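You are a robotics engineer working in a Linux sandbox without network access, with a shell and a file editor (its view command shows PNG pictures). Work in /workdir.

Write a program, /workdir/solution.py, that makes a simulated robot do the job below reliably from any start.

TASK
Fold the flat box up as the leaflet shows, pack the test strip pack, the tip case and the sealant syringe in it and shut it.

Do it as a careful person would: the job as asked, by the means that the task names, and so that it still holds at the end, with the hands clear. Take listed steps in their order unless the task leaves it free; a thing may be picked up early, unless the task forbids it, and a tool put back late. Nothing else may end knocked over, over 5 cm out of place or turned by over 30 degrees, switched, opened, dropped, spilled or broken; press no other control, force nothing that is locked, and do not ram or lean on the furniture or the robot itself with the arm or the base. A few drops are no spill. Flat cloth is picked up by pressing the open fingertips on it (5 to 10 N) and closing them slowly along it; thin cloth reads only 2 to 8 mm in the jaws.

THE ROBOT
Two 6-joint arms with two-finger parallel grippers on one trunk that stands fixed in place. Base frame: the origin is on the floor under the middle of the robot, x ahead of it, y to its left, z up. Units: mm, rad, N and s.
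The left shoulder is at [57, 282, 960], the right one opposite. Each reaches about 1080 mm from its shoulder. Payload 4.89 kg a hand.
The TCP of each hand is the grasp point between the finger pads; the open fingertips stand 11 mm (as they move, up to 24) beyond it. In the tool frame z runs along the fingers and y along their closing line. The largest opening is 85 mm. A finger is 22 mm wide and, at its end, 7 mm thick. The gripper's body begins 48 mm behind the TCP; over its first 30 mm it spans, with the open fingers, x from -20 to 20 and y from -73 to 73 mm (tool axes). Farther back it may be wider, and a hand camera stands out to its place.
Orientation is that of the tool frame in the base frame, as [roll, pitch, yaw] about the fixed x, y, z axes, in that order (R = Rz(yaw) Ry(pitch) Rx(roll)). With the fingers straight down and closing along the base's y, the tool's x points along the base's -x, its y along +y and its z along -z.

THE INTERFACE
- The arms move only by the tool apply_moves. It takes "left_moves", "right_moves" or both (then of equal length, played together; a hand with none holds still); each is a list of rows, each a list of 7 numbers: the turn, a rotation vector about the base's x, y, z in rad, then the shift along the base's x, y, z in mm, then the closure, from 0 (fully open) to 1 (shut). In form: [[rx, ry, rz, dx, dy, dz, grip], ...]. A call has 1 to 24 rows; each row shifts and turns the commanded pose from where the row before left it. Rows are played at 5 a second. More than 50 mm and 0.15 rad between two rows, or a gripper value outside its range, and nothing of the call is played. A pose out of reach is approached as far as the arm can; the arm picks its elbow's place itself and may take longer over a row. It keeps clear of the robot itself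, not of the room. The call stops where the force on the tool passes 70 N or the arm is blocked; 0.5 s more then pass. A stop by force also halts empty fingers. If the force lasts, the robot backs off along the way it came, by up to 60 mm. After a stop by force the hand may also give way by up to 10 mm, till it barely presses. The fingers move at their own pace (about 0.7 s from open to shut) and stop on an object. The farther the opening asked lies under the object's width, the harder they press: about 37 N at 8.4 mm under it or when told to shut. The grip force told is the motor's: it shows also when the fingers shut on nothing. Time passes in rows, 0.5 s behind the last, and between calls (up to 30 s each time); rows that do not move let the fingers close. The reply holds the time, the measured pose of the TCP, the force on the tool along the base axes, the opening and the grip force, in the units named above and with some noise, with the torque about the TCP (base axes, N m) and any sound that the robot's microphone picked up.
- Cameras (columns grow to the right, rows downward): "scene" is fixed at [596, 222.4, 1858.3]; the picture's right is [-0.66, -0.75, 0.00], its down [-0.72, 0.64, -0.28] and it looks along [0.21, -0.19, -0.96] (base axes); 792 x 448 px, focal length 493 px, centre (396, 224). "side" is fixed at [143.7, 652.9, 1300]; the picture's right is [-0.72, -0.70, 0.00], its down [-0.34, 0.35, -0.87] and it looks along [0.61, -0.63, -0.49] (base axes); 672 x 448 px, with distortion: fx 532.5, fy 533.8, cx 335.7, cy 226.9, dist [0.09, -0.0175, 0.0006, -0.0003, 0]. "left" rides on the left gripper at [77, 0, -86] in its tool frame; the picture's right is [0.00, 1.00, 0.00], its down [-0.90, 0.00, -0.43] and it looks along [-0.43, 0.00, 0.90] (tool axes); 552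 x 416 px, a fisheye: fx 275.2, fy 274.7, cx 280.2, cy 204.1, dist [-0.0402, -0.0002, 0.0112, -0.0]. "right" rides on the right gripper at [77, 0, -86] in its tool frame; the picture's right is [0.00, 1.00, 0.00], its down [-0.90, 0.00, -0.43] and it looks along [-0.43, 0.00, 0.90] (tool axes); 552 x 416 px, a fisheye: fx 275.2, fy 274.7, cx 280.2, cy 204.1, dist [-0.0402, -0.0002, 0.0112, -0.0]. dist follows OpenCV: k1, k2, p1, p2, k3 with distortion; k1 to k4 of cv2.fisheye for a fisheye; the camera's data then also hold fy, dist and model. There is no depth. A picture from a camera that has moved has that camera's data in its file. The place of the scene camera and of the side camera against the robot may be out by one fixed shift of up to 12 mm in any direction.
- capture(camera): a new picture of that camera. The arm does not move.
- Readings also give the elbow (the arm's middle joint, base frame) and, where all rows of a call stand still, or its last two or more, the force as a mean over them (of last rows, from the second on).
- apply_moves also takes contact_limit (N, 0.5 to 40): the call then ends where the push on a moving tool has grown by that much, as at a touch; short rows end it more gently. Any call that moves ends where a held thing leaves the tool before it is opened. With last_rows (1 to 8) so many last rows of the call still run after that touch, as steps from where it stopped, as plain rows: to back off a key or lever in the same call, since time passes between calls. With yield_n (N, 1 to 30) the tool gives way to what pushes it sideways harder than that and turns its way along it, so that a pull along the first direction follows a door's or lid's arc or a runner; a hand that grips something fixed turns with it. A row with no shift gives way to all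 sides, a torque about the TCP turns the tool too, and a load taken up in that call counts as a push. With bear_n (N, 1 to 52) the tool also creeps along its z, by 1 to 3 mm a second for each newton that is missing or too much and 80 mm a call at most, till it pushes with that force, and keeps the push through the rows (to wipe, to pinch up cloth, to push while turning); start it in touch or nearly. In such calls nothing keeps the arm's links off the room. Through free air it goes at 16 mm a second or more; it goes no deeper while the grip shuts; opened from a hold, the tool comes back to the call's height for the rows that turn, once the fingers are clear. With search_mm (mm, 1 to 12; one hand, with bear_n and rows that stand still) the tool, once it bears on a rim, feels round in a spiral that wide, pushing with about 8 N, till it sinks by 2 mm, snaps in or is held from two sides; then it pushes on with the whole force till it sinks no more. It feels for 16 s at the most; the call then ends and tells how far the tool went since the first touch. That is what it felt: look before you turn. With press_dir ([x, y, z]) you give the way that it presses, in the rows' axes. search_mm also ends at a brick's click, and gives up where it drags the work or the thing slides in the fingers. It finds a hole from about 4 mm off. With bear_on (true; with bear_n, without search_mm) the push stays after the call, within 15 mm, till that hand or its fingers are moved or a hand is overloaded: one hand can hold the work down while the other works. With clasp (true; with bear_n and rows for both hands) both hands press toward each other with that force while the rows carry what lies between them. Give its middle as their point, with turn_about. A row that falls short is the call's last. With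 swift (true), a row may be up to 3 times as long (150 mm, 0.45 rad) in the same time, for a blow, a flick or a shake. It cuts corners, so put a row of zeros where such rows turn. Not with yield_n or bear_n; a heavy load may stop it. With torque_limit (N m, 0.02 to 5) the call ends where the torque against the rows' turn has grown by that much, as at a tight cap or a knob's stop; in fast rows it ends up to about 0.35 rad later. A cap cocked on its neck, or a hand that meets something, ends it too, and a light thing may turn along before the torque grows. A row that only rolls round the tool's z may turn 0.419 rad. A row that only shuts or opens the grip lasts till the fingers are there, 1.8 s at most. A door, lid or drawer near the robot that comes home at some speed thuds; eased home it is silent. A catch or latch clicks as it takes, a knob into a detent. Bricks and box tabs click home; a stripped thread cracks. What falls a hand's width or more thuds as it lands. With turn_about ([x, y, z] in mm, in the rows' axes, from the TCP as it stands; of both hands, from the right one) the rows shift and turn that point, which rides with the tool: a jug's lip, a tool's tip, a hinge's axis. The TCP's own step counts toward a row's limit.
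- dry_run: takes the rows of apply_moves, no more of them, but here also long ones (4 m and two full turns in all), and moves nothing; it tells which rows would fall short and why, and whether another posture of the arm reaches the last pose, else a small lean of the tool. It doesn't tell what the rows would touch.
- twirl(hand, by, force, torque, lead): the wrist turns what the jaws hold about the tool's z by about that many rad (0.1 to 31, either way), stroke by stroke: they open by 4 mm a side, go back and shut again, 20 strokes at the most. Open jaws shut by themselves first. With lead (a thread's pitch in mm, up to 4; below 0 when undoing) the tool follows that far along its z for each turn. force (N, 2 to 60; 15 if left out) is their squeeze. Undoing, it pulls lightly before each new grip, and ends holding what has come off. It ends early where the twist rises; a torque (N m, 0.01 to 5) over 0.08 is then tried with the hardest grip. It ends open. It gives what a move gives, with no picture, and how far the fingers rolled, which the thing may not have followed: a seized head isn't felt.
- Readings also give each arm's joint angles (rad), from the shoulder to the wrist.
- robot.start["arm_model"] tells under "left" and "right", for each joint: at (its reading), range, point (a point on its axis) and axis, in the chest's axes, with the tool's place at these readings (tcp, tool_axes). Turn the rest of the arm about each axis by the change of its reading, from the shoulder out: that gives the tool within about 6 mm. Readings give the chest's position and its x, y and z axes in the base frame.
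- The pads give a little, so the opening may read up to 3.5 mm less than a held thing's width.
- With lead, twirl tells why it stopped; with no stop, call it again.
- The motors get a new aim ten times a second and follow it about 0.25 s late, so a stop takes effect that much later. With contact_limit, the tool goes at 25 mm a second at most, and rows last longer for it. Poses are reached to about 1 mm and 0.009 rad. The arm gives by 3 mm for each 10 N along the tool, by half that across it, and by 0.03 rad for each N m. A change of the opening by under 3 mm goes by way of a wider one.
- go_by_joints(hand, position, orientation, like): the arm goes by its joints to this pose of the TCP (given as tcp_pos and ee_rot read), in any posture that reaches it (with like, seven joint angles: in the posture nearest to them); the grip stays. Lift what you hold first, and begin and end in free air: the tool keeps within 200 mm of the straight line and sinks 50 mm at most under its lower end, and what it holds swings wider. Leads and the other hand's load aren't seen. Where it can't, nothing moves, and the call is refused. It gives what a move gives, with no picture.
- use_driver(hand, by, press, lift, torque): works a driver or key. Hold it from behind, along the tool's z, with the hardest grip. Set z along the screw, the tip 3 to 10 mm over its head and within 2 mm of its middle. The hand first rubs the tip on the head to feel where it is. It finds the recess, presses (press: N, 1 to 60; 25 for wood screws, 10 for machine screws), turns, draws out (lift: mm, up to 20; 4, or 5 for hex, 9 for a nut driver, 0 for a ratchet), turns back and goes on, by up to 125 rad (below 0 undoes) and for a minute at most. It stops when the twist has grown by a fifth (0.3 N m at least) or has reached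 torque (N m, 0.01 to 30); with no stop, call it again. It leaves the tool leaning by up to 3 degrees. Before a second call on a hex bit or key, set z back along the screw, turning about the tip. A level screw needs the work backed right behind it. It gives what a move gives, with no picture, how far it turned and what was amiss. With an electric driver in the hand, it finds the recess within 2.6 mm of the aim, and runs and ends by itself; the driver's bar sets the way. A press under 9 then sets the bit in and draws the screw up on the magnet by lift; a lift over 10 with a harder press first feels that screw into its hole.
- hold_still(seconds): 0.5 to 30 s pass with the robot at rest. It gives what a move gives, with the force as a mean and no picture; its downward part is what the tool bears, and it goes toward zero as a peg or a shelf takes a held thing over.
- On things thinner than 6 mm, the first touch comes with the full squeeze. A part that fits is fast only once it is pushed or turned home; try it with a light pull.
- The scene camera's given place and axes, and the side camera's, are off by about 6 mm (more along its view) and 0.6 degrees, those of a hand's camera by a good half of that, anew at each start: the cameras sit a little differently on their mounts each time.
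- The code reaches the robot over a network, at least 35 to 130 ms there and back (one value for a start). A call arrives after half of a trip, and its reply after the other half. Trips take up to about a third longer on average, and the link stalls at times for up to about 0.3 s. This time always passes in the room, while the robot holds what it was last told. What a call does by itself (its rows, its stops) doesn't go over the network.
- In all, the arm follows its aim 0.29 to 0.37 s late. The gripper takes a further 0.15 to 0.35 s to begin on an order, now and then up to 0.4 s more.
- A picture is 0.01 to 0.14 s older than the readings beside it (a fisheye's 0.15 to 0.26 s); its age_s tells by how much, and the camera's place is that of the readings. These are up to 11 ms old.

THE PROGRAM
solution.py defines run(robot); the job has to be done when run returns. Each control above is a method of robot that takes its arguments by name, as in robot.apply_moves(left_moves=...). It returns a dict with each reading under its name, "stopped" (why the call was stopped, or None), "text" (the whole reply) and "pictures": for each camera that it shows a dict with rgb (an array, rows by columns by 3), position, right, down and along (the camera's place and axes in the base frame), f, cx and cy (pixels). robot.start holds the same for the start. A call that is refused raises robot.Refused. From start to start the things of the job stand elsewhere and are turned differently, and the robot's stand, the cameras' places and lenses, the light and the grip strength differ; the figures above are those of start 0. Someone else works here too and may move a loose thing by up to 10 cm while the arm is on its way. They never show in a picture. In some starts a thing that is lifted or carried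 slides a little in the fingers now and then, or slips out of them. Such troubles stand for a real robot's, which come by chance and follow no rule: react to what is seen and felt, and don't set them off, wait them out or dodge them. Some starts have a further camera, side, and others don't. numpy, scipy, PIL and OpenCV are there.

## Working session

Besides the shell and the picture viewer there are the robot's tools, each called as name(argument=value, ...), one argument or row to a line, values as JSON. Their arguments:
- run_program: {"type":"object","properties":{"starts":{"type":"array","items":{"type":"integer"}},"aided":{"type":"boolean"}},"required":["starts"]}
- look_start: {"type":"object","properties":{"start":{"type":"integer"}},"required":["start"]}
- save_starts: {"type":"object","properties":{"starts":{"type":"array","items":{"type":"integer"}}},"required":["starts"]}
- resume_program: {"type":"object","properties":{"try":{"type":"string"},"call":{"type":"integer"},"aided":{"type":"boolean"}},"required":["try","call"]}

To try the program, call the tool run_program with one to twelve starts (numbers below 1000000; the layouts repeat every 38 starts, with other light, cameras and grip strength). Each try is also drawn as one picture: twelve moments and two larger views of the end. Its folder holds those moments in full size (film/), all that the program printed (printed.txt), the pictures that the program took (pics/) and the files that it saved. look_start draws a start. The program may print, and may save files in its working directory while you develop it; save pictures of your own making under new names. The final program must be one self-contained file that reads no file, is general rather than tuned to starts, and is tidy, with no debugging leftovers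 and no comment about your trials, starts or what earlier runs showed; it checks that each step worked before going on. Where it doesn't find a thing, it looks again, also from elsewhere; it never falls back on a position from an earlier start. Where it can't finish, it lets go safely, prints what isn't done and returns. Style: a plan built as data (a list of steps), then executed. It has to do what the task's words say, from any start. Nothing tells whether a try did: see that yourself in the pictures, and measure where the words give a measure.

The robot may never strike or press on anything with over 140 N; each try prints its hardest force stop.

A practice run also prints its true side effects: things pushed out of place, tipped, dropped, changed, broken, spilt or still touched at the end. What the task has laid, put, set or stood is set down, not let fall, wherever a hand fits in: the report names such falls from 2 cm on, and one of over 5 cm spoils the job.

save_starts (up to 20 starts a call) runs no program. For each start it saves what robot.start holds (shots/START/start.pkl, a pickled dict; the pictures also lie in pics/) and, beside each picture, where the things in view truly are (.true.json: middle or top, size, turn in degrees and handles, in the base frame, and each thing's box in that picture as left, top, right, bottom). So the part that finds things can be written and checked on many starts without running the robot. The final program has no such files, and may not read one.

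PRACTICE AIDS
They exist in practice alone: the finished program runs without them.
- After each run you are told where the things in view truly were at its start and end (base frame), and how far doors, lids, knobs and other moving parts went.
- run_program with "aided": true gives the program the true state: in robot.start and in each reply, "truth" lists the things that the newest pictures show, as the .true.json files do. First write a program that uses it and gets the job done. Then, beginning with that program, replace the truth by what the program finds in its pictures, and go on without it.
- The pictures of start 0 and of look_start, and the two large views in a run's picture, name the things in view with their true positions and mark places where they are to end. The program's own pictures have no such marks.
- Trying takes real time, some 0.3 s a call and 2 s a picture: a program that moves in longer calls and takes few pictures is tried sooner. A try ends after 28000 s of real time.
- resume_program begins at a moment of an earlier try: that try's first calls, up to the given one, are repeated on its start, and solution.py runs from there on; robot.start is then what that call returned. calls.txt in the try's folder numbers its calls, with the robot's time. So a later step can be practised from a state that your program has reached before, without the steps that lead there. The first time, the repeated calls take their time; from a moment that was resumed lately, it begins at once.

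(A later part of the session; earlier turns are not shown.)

```bash
cd /workdir && ls && cat src/00_head.py src/10_motion.py
```

```text
__pycache__
dev
pics
runs
shots
solution.py
src
start0
view
import re

import cv2
import numpy as np
from scipy.spatial.transform import Rotation

TABLE = 740.0
OPEN = 85.0
HANDS = ("left", "right")
UP = np.array([0.0, 0.0, 1.0])


class Trouble(Exception):
    """A step did not go as it should."""


def sin(degrees):
    return np.sin(np.radians(degrees))


def cos(degrees):
    return np.cos(np.radians(degrees))


def turn(axis, degrees):
    return Rotation.from_euler(axis, degrees, degrees=True).as_matrix()


def tool(yaw=0.0, lean_x=0.0, lean_y=0.0):
    """Fingers down, closing along y at yaw 0; the wrist leans toward +x and +y by the given angles."""
    return turn("y", lean_x) @ turn("x", -lean_y) @ turn("z", yaw) @ np.diag([-1.0, 1.0, -1.0])


def tip_beyond_tcp(width):
    """The fingers swing on links, so their ends stand farther out the more they are shut."""
    return 24.0 - 0.935 * (56.94 - np.sqrt(57.15 ** 2 - (width / 2 - 4.9) ** 2))


class Frame:
    """A frame on the table; with mirror -1 its y axis is reversed."""

    def __init__(self, x=0.0, y=0.0, yaw=0.0, mirror=1):
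        self.x, self.y, self.yaw, self.mirror = x, y, yaw, mirror
        self.origin = np.array([x, y, TABLE])
        self.axes = turn("z", yaw) @ np.diag([1.0, mirror, 1.0])

    def world(self, points):
        return np.asarray(points, float) @ self.axes.T + self.origin

    def local(self, points):
        return (np.asarray(points, float) - self.origin) @ self.axes

    def world_rot(self, rot):
        return self.axes @ rot @ np.diag([1.0, self.mirror, 1.0])


ROOM = Frame()


class Hand:
    """One arm, steered by the point midway between the ends of its fingers."""

    def __init__(self, rig, name):
        self.rig, self.name = rig, name
        self.width, self.carrying = OPEN, False
        self.resync()

    def read(self, key):
        return np.array(self.rig.reply[f"{self.name}_{key}"], float)

    def measured_rot(self):
        return Rotation.from_euler("xyz", self.read("ee_rot")).as_matrix()

    def measured_tip(self):
        return self.read("tcp_pos") + self.measured_rot()[:, 2] * tip_beyond_tcp(self.width)

    def resync(self):
        self.tip, self.rot = self.measured_tip(), self.measured_rot()

    def force(self, frame=ROOM):
        return self.read("ft_force") @ frame.axes

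    def still(self, count):
        return [[0.0] * 6 + [1.0 - self.width / OPEN]] * count

    def send(self, rows, **options):
        self.rig.reply = self.rig.robot.apply_moves(**{f"{self.name}_moves": rows}, **options)
        return self.rig.reply["stopped"]

    def wait(self, rows=3):
        self.send(self.still(rows))

    def rows_to(self, tip, rot, width, step):
        """Rows that carry the commanded pose straight to the given one."""
        swing = Rotation.from_matrix(rot @ self.rot.T).as_rotvec()
        count = int(max(1, np.ceil(np.linalg.norm(tip - self.tip) / step),
                        np.ceil(np.linalg.norm(swing) / min(0.12, step / 80))))
        rows = []
        before = self.tip - self.rot[:, 2] * tip_beyond_tcp(self.width)
        for part in np.arange(1, count + 1) / count:
            opening = self.width + part * (width - self.width)
            along = Rotation.from_rotvec(swing * part).apply(self.rot[:, 2])
            tcp = self.tip + part * (tip - self.tip) - along * tip_beyond_tcp(opening)
            rows.append([float(v) for v in (*swing / count, *tcp - before, np.clip(1 - opening / OPEN, 0, 1))])
            before = tcp
        self.tip, self.rot, self.width = tip, rot, float(width)
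        return rows

    def move(self, frame, points, rot=None, width=None, step=30.0, settle=2, **options):
        """Go through the points; rot and width are one value or one for each point.

        Returns whether a contact_limit ended the move; any other stop is Trouble.
        """
        points = np.reshape(points, (-1, 3))
        rots = [self.rot] if rot is None else [frame.world_rot(r) for r in np.reshape(rot, (-1, 3, 3))]
        rots = np.broadcast_to(rots, (len(points), 3, 3))
        widths = np.broadcast_to(self.width if width is None else width, len(points))
        goals = list(zip(frame.world(points), rots, widths))
        for _ in range(5):
            rows, owners = [], []
            for number, (point, to_rot, to_width) in enumerate(goals):
                rows += self.rows_to(point, to_rot.copy(), to_width, step)
                owners += [number] * (len(rows) - len(owners))
            stopped, row = self.play(rows + self.still(settle), **options)
            if not stopped:
                return False
            if "contact_limit" in options and "as much as was asked" in stopped:
                return True
            if "left the tool" not in stopped or self.carrying:
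                break
            goals = goals[owners[min(row, len(owners) - 1)]:]
        raise Trouble(f"the {self.name} arm {stopped}")

    def play(self, rows, **options):
        """Send any number of rows; returns why and in which row they were stopped."""
        for first in range(0, len(rows), 24):
            chunk = rows[first:first + 24]
            stopped = self.send(chunk, **options)
            if stopped:
                told = re.search(r"row (\d+)", stopped)
                row = min(int(told.group(1)), len(chunk)) - 1 if told else len(chunk) - 1
                self.width = OPEN * (1 - chunk[row][6])
                self.wait()
                self.resync()
                return stopped, first + row
        return None, len(rows)

    def true_up(self):
        """In free air: take out what the arm is off from where it should be."""
        for _ in range(2):
            shift = self.tip - self.measured_tip()
            swing = Rotation.from_matrix(self.rot @ self.measured_rot().T).as_rotvec()
            if np.linalg.norm(shift) < 0.9 and np.linalg.norm(swing) < 0.012:
                break
            self.send([[*map(float, swing), *map(float, shift), 1.0 - self.width / OPEN]] + self.still(2))

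    def grip(self, width):
        """Set the opening while the wrist stands still; returns the opening that results."""
        self.tip = self.tip + self.rot[:, 2] * (tip_beyond_tcp(width) - tip_beyond_tcp(self.width))
        self.width = float(width)
        self.wait(4)
        return float(self.read("grip_width"))


class Rig:
    def __init__(self, robot):
        self.robot, self.reply = robot, robot.start
        self.hands = {name: Hand(self, name) for name in HANDS}
```

```bash
cd /workdir && cat src/30_fold.py && cat dev/t.py && cat dev/debug.py && cat dev/mk dev/lg dev/guard.py dev/last.py dev/cam.py
```

```text
SIDE_X, EAR_Y, WALL_Y = 96.5, 88.2, 91.5


def crease_point(angle, along, outside=0.0):
    """(outward, height) of a point on a panel that is folded up by angle, seen from its crease."""
    return np.array([along * cos(angle) + outside * sin(angle), 1.5 + along * sin(angle) - outside * cos(angle)])


class Panel:
    """A panel that lies flat: a point of its crease, the way to its free edge and how far that is."""

    def __init__(self, crease, outward, length, force):
        self.crease, self.outward = np.array([*crease, 0.0]), np.array([*outward, 0.0])
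        self.length, self.force = length, force

    def tip(self, out, height):
        """Where the shut fingertip is when its leading edge is at (out, height)."""
        return self.crease + self.outward * (out + 7.0) + UP * height


class Job:
    def __init__(self, robot):
        self.rig = Rig(robot)

    def assign(self):
        left, right = self.rig.hands["left"], self.rig.hands["right"]
        self.front, self.rear = (right, left) if self.box.mirror > 0 else (left, right)

    def at(self, hand):
        return self.box.local(hand.tip)

    def hop(self, hand, point, rot=None, width=None, via=(), height=100.0):
        """Up, across and down to a point of the box's frame."""
        x, y, z = self.at(hand)
        if z < height - 1:
            hand.move(self.box, (x, y, height), settle=0, step=25)
        over = [(*p[:2], max(height, point[2])) for p in (*via, point)]
        hand.move(self.box, over, tool() if rot is None else rot, width, step=45, settle=0)
        hand.move(self.box, point, step=20, settle=3)
        hand.true_up()

    def park(self, hand):
        self.hop(hand, (-40, -330 if hand is self.front else 400, 160))

    def press(self, hand, force):
        """Bear down on what lies under the fingers and keep the push."""
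        hand.send(hand.still(6), bear_n=force, bear_on=True)
        for _ in range(2):
            drift = hand.force() * [1, 1, 0]
            if np.linalg.norm(drift) < 2.5:
                break
            shift = drift / 3.0
            hand.tip = hand.tip + shift
            hand.send([[0.0, 0.0, 0.0, *map(float, shift), 1 - hand.width / OPEN]] + hand.still(4), bear_n=force, bear_on=True)

    def hold(self, hand, x, y, force=35.0):
        self.hop(hand, (x, y, 8), width=OPEN)
        hand.move(self.box, (x, y, 2.5), step=3)
        self.press(hand, force)

    def unhold(self, hand):
        hand.send([[0, 0, 0, 0, 0, 4.0, 1 - hand.width / OPEN]] * 8 + hand.still(3))
        hand.tip[2] = hand.measured_tip()[2]

    def loosen(self, hand, panel, via=(), top=40):
        """Press the fingertip against a flat panel's edge and lift it by friction, so that it stays ajar."""
        length = panel.length
        rot = tool((90 if hand is self.front else -90) * abs(panel.outward[0]))
        self.hop(hand, panel.tip(length + 6, 9), rot, 0, via)
        for attempt in range(4):
            force = panel.force + 1.5 * attempt
            reach = length - force / 2.5
            hand.move(self.box, [panel.tip(length + 5, -2), panel.tip(length - 3, -2), panel.tip(reach, -0.8)], step=3, settle=3)
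            for _ in range(3):
                missing = force - hand.force(self.box) @ panel.outward
                if missing < 1.0:
                    break
                reach -= min(3.0, missing / 2)
                hand.move(self.box, panel.tip(reach, -0.8), step=2, settle=3)
            travel = np.cumsum(np.linspace(0.8, 8.0, 60)) * np.degrees(1 / length)
            arc = [panel.tip((reach - min(1.0, a / 8)) * cos(a), (length - 2) * sin(a) - 1) for a in travel[travel < top + 2]]
            hand.move(self.box, arc, step=10, settle=8)
            lifted = hand.force(self.box) @ panel.outward > 1.5
            hand.move(self.box, [panel.tip(length + 4, length * sin(top) - 6), panel.tip(length + 4, 4)], step=10, settle=0)
            if lifted:
                return
        raise Trouble("a panel does not come off the table")

    def swing(self, hand, panel, angle, dwell=0, lap=14.0):
        """Push a panel that stands ajar round its crease."""
        length = panel.length
        arc = [crease_point(a, length, 1.5) - [0, lap] for a in np.arange(15, min(angle, 90) + 1, 7.5)]
        if angle > 90:
            arc += [crease_point(a, length - lap, 1.5) for a in np.linspace(90, angle, 2 + int(angle - 90) // 10)[1:]]
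        arc = [panel.tip(out, max(height, 0.5)) for out, height in arc]
        hand.move(self.box, arc, step=9, settle=dwell)
        return arc

    def fold(self, hand, panel, angle, via=()):
        self.loosen(hand, panel, via)
        arc = self.swing(hand, panel, angle, 20)
        hand.move(self.box, arc[-3:3:-2] + [panel.tip(panel.length, panel.length * 0.55)], step=20, settle=0)

    def pinch_side(self, hand, sign, y=-35.0):
        self.hop(hand, (sign * 116, y, 24), tool(90), 56.0)
        hand.move(self.box, (sign * 82, y, 24), step=6, settle=0)
        hand.move(self.box, [(sign * x, y, 24) for x in np.linspace(82, SIDE_X, 8)], width=np.linspace(56, 10, 8), settle=1)
        hand.move(self.box, (sign * SIDE_X, y, 24), width=0, settle=4)

    def pin_ears(self, hand, sign, rest=53.0):
        def tip(angle):
            along, inward, finger = (41.8, 53.9, 42.5) if angle < 62 else (45.1, 47.7, 49.5)
            out, height = crease_point(angle, along, -inward)
            return np.array([sign * (SIDE_X + out - finger), EAR_Y, height - 2.0])

        self.hop(hand, tip(rest) + UP * 12, tool(-90), OPEN)
        hand.move(self.box, tip(rest), step=3)
        for a in np.linspace(rest, 90, 5)[1:]:
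            hand.move(self.box, tip(a), step=3)
        self.press(hand, 11)

    def roll_wall(self, hand):
        def tip(roof, width):
            top = min(90.0, 0.72 * (roof - 90))
            along, corner = (36.0, 7.0) if roof <= 180 else (29.0, 0.0)
            out, height = crease_point(91, 51.1) + crease_point(91 + top, 6.9) + crease_point(roof, along, 1.5) - [0, 3.0]
            return np.array([0.0, -WALL_Y - out - corner - width / 2, height])

        hand.move(self.box, [tip(roof, 0) for roof in (150, 165)], step=6)
        for width in (12, 24, 36, 48):
            hand.move(self.box, tip(165, width), width=width, step=3, settle=1)
        hand.move(self.box, [tip(roof, 48) for roof in (180, 190, 200, 210)], step=4)
        hand.move(self.box, (0, -84.5, 15), step=3)
        for inner, width in ((-61, 36), (-66, 28), (-73, 20), (-81, 12)):
            hand.move(self.box, (0, inner - width / 2, 14), width=width, step=2)
        hand.move(self.box, (0, -88, 14), width=0, step=2, settle=5)

    def lid_point(self, wall, lid, along, outside=1.5):
        """(y, z) of a point of the lid, with the back wall and the lid folded up by these angles."""
        return crease_point(wall, 51.0) + crease_point(wall + lid, along, outside) + [WALL_Y, -1.5]

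    def raise_back(self, hand):
        def flap(angle):
            slant = 4 + 0.72 * angle
            return (0.0, *self.lid_point(angle, 0, 174.0, 0) + 16 * np.array([-sin(slant), cos(slant)]))

        self.hop(hand, flap(0), tool(lean_y=-4), 36.0)
        hand.move(self.box, flap(0), width=0, settle=4)
        angles = np.arange(2.0, 63, 2)
        hand.move(self.box, [flap(a) for a in angles], [tool(lean_y=-4 - 0.72 * a) for a in angles], step=10, settle=18)
        hand.move(self.box, [flap(a) for a in (50, 40, 30)], [tool(lean_y=-4 - 0.8 * a) for a in (50, 40, 30)], step=15)
        hand.move(self.box, flap(30), width=40.0, settle=3)
        hand.move(ROOM, ROOM.local(hand.tip - hand.rot[:, 2] * 50), step=15, settle=0)

    def heave(self, hand, panel, lean, lap, dwell):
        """Raise a long panel that stands ajar to upright, with the finger leaning under its edge at first."""
        angles = np.arange(18.0, 91, 3)
        leans = np.interp(angles, (30, 75), (lean, 0))
        tips = []
        for angle, slant in zip(angles, leans):
            out, height = crease_point(angle, panel.length, 1.5)
            below = min(np.interp(angle, (35, 75), (26, lap)), (height - 14 * sin(slant) - 1) / cos(slant))
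            tips.append(panel.tip(out + 7 * (cos(slant) - 1) - below * sin(slant), height - 7 * sin(slant) - below * cos(slant)))
        rots = [tool(lean_y=slant * panel.outward[1]) for slant in leans]
        self.hop(hand, tips[0] + panel.outward * 20 + UP * 6, rots[0], 0, height=panel.length * 0.9)
        hand.move(self.box, tips[0] + panel.outward * 16, step=4, settle=0)
        hand.move(self.box, tips, rots, step=7, settle=dwell)

    def lid_tip(self, lid, along=135.0):
        y, z = self.lid_point(90, lid, along)
        return np.array([0.0, y + 7.0, z])

def run(robot):
    j=start(robot); true_box(j)
    F,L=j.front,j.rear
    L.move(j.box,[(0,140,195),(0,200,175),(0,260,140),(0,320,110)],step=12)
    F.move(j.box,(0,-88,24),width=24,settle=3); j.hop(F,(0,-95,64),tool(90,0,-20),0,height=80); F.move(j.box,(0,-95,54),step=3); j.press(F,15)
    cap(j,'side'); true_box(j)
    j.heave(L,Panel((0, WALL_Y), (0, 1), 225.0, 0),20,26,0)
    def tip(w,l,u):
        y,z=j.lid_point(w,l,u); return np.array([0,y+7,z])
    for w,l,u in ((90,15,146),(90,30,146),(88,45,140),(86,55,120),(84,65,100),(84,75,100),(84,80,100),(84,85,100),(86,87,100),(90,88,100)): L.move(j.box,tip(w,l,u),tool(lean_y=10),step=8)
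    F.move(j.box,[(0,-97,64),(0,-220,80)],step=12)
    L.move(j.box,tip(90,90,100),tool(),step=3)
    j.press(L,12)
    L.wait(24)
    cap(j,'side','right')
    L.move(j.box,tip(90,90,100)+UP*20,step=3); L.move(j.box,j.lid_tip(90)+UP*130,step=10,settle=10)
    cap(j,'side','right')
np.set_printoptions(precision=1,suppress=True,linewidth=200)
_log=open('log.txt','w')
def log(*a):
    _log.write(' '.join(map(str,a))+'\n'); _log.flush()
SH={'left front ear':'LFE','right front ear':'RFE','left back ear':'LBE','right back ear':'RBE','left side':'LS','right side':'RS','front wall':'FW','wall top':'WT','inner wall':'IW','back wall':'BW','lid':'LID','left lid wing':'LW','right lid wing':'RW','lid flap':'FL'}
_st={}; _job=[None]; _n=[0]
def _truth(r):
    o=''
    for t in r.get('truth',[]):
        n=t['name'][9:]
        if n in SH: k,v=SH[n],round(t['now'])
        elif t['name']=='flat box': k,v='box',tuple(int(x) for x in (*t['centre'],t['yaw'],t['tilt']))
        elif 'tilt' in t: k,v=t['name'].split()[-1],tuple(int(x) for x in (*t['centre'],t['yaw'],t['tilt']))
        else: continue
        if _st.get(k,0)!=v: o+=f' {k}={v}'.replace(', ',',')
        _st[k]=v
    return o
class Spy:
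    def __init__(s,r): s.r=r; s.start=r.start; s.Refused=r.Refused; _truth(r.start)
    def __getattr__(s,k): return getattr(s.r,k)
    def capture(s,**k):
        r=s.r.capture(**k); _n[0]+=1
        t=_truth(r)
        if t: log(f'#{_n[0]} cap',t)
        return r
    def apply_moves(s,**k):
        r=s.r.apply_moves(**k); _n[0]+=1; j=_job[0]
        j.rig.reply=r; fr=getattr(j,'box',None) or ROOM
        for n in HANDS:
            if n+'_moves' in k:
                h=j.rig.hands[n]
                ex=[l for l in r['text'].split('\n') if not l.startswith(('left','right','chest','clock'))]
                f=lambda v:','.join(f'{x:.0f}' for x in v)
                log(f"#{_n[0]} {r['clock']:.0f}s",n[0],f(fr.local(h.measured_tip())),'F',f(h.force(fr)),f"w{float(h.read('grip_width')):.0f}"+_truth(r),' '.join(ex)[:110])
        return r
def true_box(j):
    x,y,z,yaw,t=_st['box']
    m=1 if abs(yaw)<90 else -1
    j.box=Frame(x,y,yaw if m>0 else (yaw%360)-180,m); j.assign()
def start(robot):
    j=Job(Spy(robot)); _job[0]=j
    for h in j.rig.hands.values():
        w=float(h.read('grip_width')); h.width=0.0 if h.read('finger_force')>8 else min(OPEN,w); h.resync()
    return j
def cap(j,*c):
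    for x in c: j.rig.robot.capture(camera=x)
#!/bin/bash
cd /workdir; cat src/*.py "$@" dev/guard.py > solution.py; python3 -m py_compile solution.py
#!/bin/bash
d=$(ls -d /workdir/runs/* | tail -${2:-1} | head -1); echo $d $(date +%H:%M); tail -${1:-100} $d/log.txt | cut -c1-600
_run=run
def run(robot):
    import traceback
    try: _run(robot)
    except Exception: log('CRASH = '+' | '.join(traceback.format_exc().split('\n')[-8:])); print('CRASH')
import cv2,glob,numpy as np,sys
r=sorted(glob.glob('/workdir/runs/*'))[-1]
a=sys.argv[1:]
if a and not a[0].lstrip('-').isdigit(): r=glob.glob('/workdir/runs/'+a.pop(0)[1:]+'*')[0]
f=sorted(glob.glob(r+'/pics/*.png'))
f=f[int(a[0]):int(a[1]) if len(a)>1 else None] if a else f[-4:]
ims=[]
for x in f:
    im=cv2.imread(x); s=min(640/im.shape[1],420/im.shape[0]); im=cv2.resize(im,None,fx=s,fy=s,interpolation=cv2.INTER_AREA)
    o=np.zeros((420,640,3),'u1'); o[:im.shape[0],:im.shape[1]]=im; cv2.putText(o,x.split('/')[-1],(5,20),0,0.6,(0,255,255),2); ims.append(o)
c=2 if len(ims)<=4 else 3
while len(ims)%c: ims.append(ims[0]*0)
cv2.imwrite('/workdir/view/a.png',np.vstack([np.hstack(ims[i:i+c]) for i in range(0,len(ims),c)]))
print(r,len(f))
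import numpy as np, cv2
def axes(p): return np.array([p['right'],p['down'],p['along']],float)
def K(p): return np.array([[p['f'],0,p['cx']],[0,p.get('fy',p['f']),p['cy']],[0,0,1.]])
def rays(p,uv):
    uv=np.asarray(uv,float).reshape(-1,1,2)
    if p.get('model')=='fisheye': n=cv2.fisheye.undistortPoints(uv,K(p),np.asarray(p['dist'],float))
    else: n=cv2.undistortPoints(uv,K(p),np.asarray(p.get('dist',[0,0,0,0,0]),float))
    n=np.c_[n.reshape(-1,2),np.ones(len(uv))]
    return n@axes(p)
def onplane(p,uv,z):
    r=rays(p,uv); o=np.asarray(p['position'],float)
    return o+r*((z-o[2])/r[:,2])[:,None]
def project(p,P):
    c=(np.asarray(P,float).reshape(-1,3)-p['position'])@axes(p).T
    d=p.get('dist')
    if p.get('model')=='fisheye':
        r=np.hypot(c[:,0],c[:,1]); t=np.arctan2(r,c[:,2])
        td=t*(1+d[0]*t**2+d[1]*t**4+d[2]*t**6+d[3]*t**8)
        n=c[:,:2]*(td/np.maximum(r,1e-9))[:,None]
    else:
        n=c[:,:2]/c[:,2:]
        if d is not None:
            r2=(n**2).sum(1); x,y=n.T
            k=1+d[0]*r2+d[1]*r2**2+d[4]*r2**3
            n=np.c_[x*k+2*d[2]*x*y+d[3]*(r2+2*x*x),y*k+d[2]*(r2+2*y*y)+2*d[3]*x*y]
    return n*[p['f'],p.get('fy',p['f'])]+[p['cx'],p['cy']]
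```

View /workdir/start0/pics/000_scene.png

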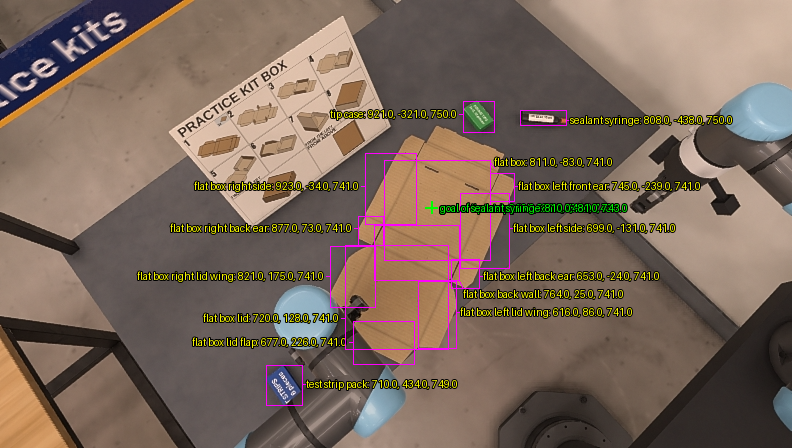

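```bash
cd /workdir && dev/lg 45 && tail -5 runs/030_start2/calls.txt && ls runs/030_start2 runs/030_start2/pics view && python3 dev/last.py -4 && cat shots/2/pics/000_scene.true.json | head -c 5000
```

```text
/workdir/runs/030_start2 15:20
#1 703s l 1,317,111 F -0,1,-1 w0 WT=85 LID=0 LBE=89 
#2 704s r -1,-88,24 F 0,-1,-1 w24 box=(633,-91,741,0,0) WT=84 
#3 706s r -1,-88,80 F 0,-0,-0 w24 
#4 709s r -1,-94,80 F -0,0,0 w0 
#5 711s r -2,-95,64 F -0,-0,1 w0 
#6 712s r -0,-95,63 F 1,-0,1 w0 
#7 713s r 1,-96,64 F 0,0,0 w0 RBE=89 
#8 715s r 2,-95,56 F 0,0,-0 w0 
#9 717s r 2,-92,52 F -3,-2,15 w0 LFE=91 
#10 719s r 2,-93,52 F -1,-1,14 w0 
#12 721s l 0,319,204 F 1,-1,-0 w0 LFE=90 
#13 722s l -0,322,204 F 0,-0,1 w0 
#14 725s l -1,322,50 F 0,1,-0 w0 
#15 726s l 1,323,49 F -1,0,-0 w0 
#16 728s l -1,324,50 F -0,-0,-0 w0 
#17 729s l 0,320,43 F 0,1,-0 w0 
#18 735s l 0,241,146 F -0,0,0 w0 LID=2 BW=50 
#19 740s l 0,117,199 F 0,1,0 w0 box=(633,-91,742,0,0) LID=7 BW=82 
#20 742s l 1,99,200 F 0,0,-0 w0 LFE=91 BW=86 
#21 744s l 0,61,194 F -0,0,1 w0 box=(633,-91,742,0,1) LID=14 BW=90 
#22 746s l -1,26,180 F 0,1,1 w0 LID=28 
#23 748s l 1,6,157 F -0,0,1 w0 box=(633,-91,741,0,0) LID=41 
#24 750s l 1,10,129 F 0,0,2 w0 LID=48 
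#25 752s l 1,20,105 F 0,-0,2 w0 box=(633,-90,741,0,0) LID=55 RW=87 RBE=90 LBE=90 
#26 753s l 1,12,90 F 0,-1,1 w0 LID=66 
#27 755s l 1,9,81 F -0,0,1 w0 LID=72 
#28 756s l 1,6,74 F -1,1,1 w0 LID=77 RW=88 
#29 758s l 0,4,67 F 1,-1,1 w0 LID=81 
#30 759s l 1,-1,58 F 1,0,1 w0 LID=87 LFE=90 
#31 763s r 1,-217,72 F 0,-1,0 w0 LID=88 
#32 765s l 1,-1,54 F -1,0,1 w0 LID=90 
#33 767s l 1,-1,50 F -2,1,12 w0 LID=92 
#34 773s l 1,-1,50 F -2,2,13 w0 RS=90 LS=90 
#37 775s l 1,-1,65 F -0,-0,0 w0 LID=86 BW=88 RS=89 LS=89 
#38 780s l 1,-36,174 F -0,-0,-1 w0 LID=65 RW=87 BW=84 
336 772.8 s capture
337 775.3 s apply_moves
338 780.5 s apply_moves
339 780.6 s capture
340 780.7 s capture
runs/030_start2:
calls.txt
film
film.png
log.txt
pics
printed.txt
solution.py

runs/030_start2/pics:
372_side.json
372_side.png
397_side.json
397_side.png
398_right.json
398_right.png
402_side.json
402_side.png
403_right.json
403_right.png

view:
a.png
blank.png
leaf.png
mont0.png
mont12.png
mont24.png
mont36.png
/workdir/runs/030_start2 4
{"time_s": 0.0, "things": [{"name": "flat box", "centre": [725.0, -113.0, 741.0], "size": [193.0, 183.0, 3.0], "yaw": 4.0, "tilt": 0, "foot_top_z": [740.0, 743.0], "box": [411, 134, 513, 234]}, {"name": "test strip pack", "centre": [622.0, 310.0, 749.0], "size": [110.0, 45.0, 18.0], "yaw": -64.0, "tilt": 0, "foot_top_z": [740.0, 758.0], "box": [267, 125, 313, 147]}, {"name": "flat box inside", "top": [725.0, -112.0, 743.0], "size": [166.0, 146.0], "yaw": 4.0}, {"name": "tip case", "centre": [834.0, -412.0, 750.0], "size": [70.0, 44.0, 20.0], "yaw": 90.0, "tilt": 0, "foot_top_z": [740.0, 760.0], "box": [579, 188, 608, 211]}, {"name": "sealant syringe", "centre": [583.0, -355.0, 750.0], "size": [34.0, 112.0, 20.0], "yaw": -145.0, "tilt": 0, "foot_top_z": [740.0, 760.0], "box": [503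, 274, 555, 289]}, {"name": "flat box left front ear", "centre": [612.0, -239.0, 741.0], "handles": [[624.0, -261.0, 741.0]], "moves": "turns", "axis": [-1.0, -0.07, 0.0], "pivot": [609.0, -210.0, 741.0], "now": -0.0, "shut_open": [90.0, 0.0], "box": [473, 235, 504, 259]}, {"name": "flat box inner wall", "centre": [738.0, -287.0, 741.0], "handles": [[739.0, -305.0, 741.0]], "moves": "turns", "axis": [-1.0, -0.07, 0.0], "pivot": [736.0, -262.0, 741.0], "now": -0.0, "shut_open": [90.0, 0.0], "box": [505, 175, 554, 251]}, {"name": "flat box left lid wing", "centre": [597.0, 110.0, 741.0], "handles": [[581.0, 121.0, 741.0]], "moves": "turns", "axis": [-0.07, 1.0, 0.0], "pivot": [617.0, 109.0, 741.0], "now": 0.0, "shut_open": [90.0, 0.0], "box": [329, 163, 390, 198]}, {"name": "flat box wall top", "centre": [736.0, -259.0, 741.0], "moves": "turns", "axis": [-1.0, -0.07, 0.0], "pivot": [736.0, -256.0, 741.0], "now": -0.0, "shut_open": [90.0, 0.0], "box": [503, 174, 535, 243]}, {"name": "flat box front wall", "centre": [734.0, -230.0, 741.0], "moves": "turns", "axis": [-1.0, -0.07, 0.0], "pivot": [732.0, -205.0, 741.0], "now": -0.0, "shut_open": [90.0, 0.0], "box": [482, 164, 533, 244]}, {"name": "flat box left back ear", "centre": [595.0, -6.0, 741.0], "handles": [[604.0, 17.0, 741.0]], "moves": "turns", "axis": [1.0, 0.07, 0.0], "pivot": [596.0, -34.0, 741.0], "now": 0.0, "shut_open": [90.0, 0.0], "box": [383, 194, 412, 220]}, {"name": "flat box lid", "centre": [709.0, 115.0, 741.0], "moves": "turns", "axis": [1.0, 0.07, 0.0], "pivot": [715.0, 29.0, 741.0], "now": 0.0, "shut_open": [90.0, 0.0], "box": [329, 100, 425, 191]}, {"name": "flat box lid flap", "centre": [701.0, 223.0, 741.0], "handles": [[700.0, 236.0, 741.0]], "moves": "turns", "axis": [1.0, 0.07, 0.0], "pivot": [702.0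, 201.0, 741.0], "now": 0.0, "shut_open": [90.0, 0.0], "box": [317, 99, 362, 160]}, {"name": "flat box left side", "centre": [604.0, -122.0, 741.0], "moves": "turns", "axis": [-0.07, 1.0, 0.0], "pivot": [629.0, -120.0, 741.0], "now": 0.0, "shut_open": [90.0, 0.0], "box": [403, 202, 481, 253]}, {"name": "flat box back wall", "centre": [717.0, 4.0, 741.0], "moves": "turns", "axis": [1.0, 0.07, 0.0], "pivot": [719.0, -22.0, 741.0], "now": -0.0, "shut_open": [90.0, 0.0], "box": [392, 126, 444, 201]}, {"name": "flat box right front ear", "centre": [856.0, -222.0, 741.0], "handles": [[853.0, -245.0, 741.0]], "moves": "turns", "axis": [-1.0, -0.07, 0.0], "pivot": [854.0, -192.0, 741.0], "now": -0.0, "shut_open": [90.0, 0.0], "box": [512, 147, 541, 173]}]}
```

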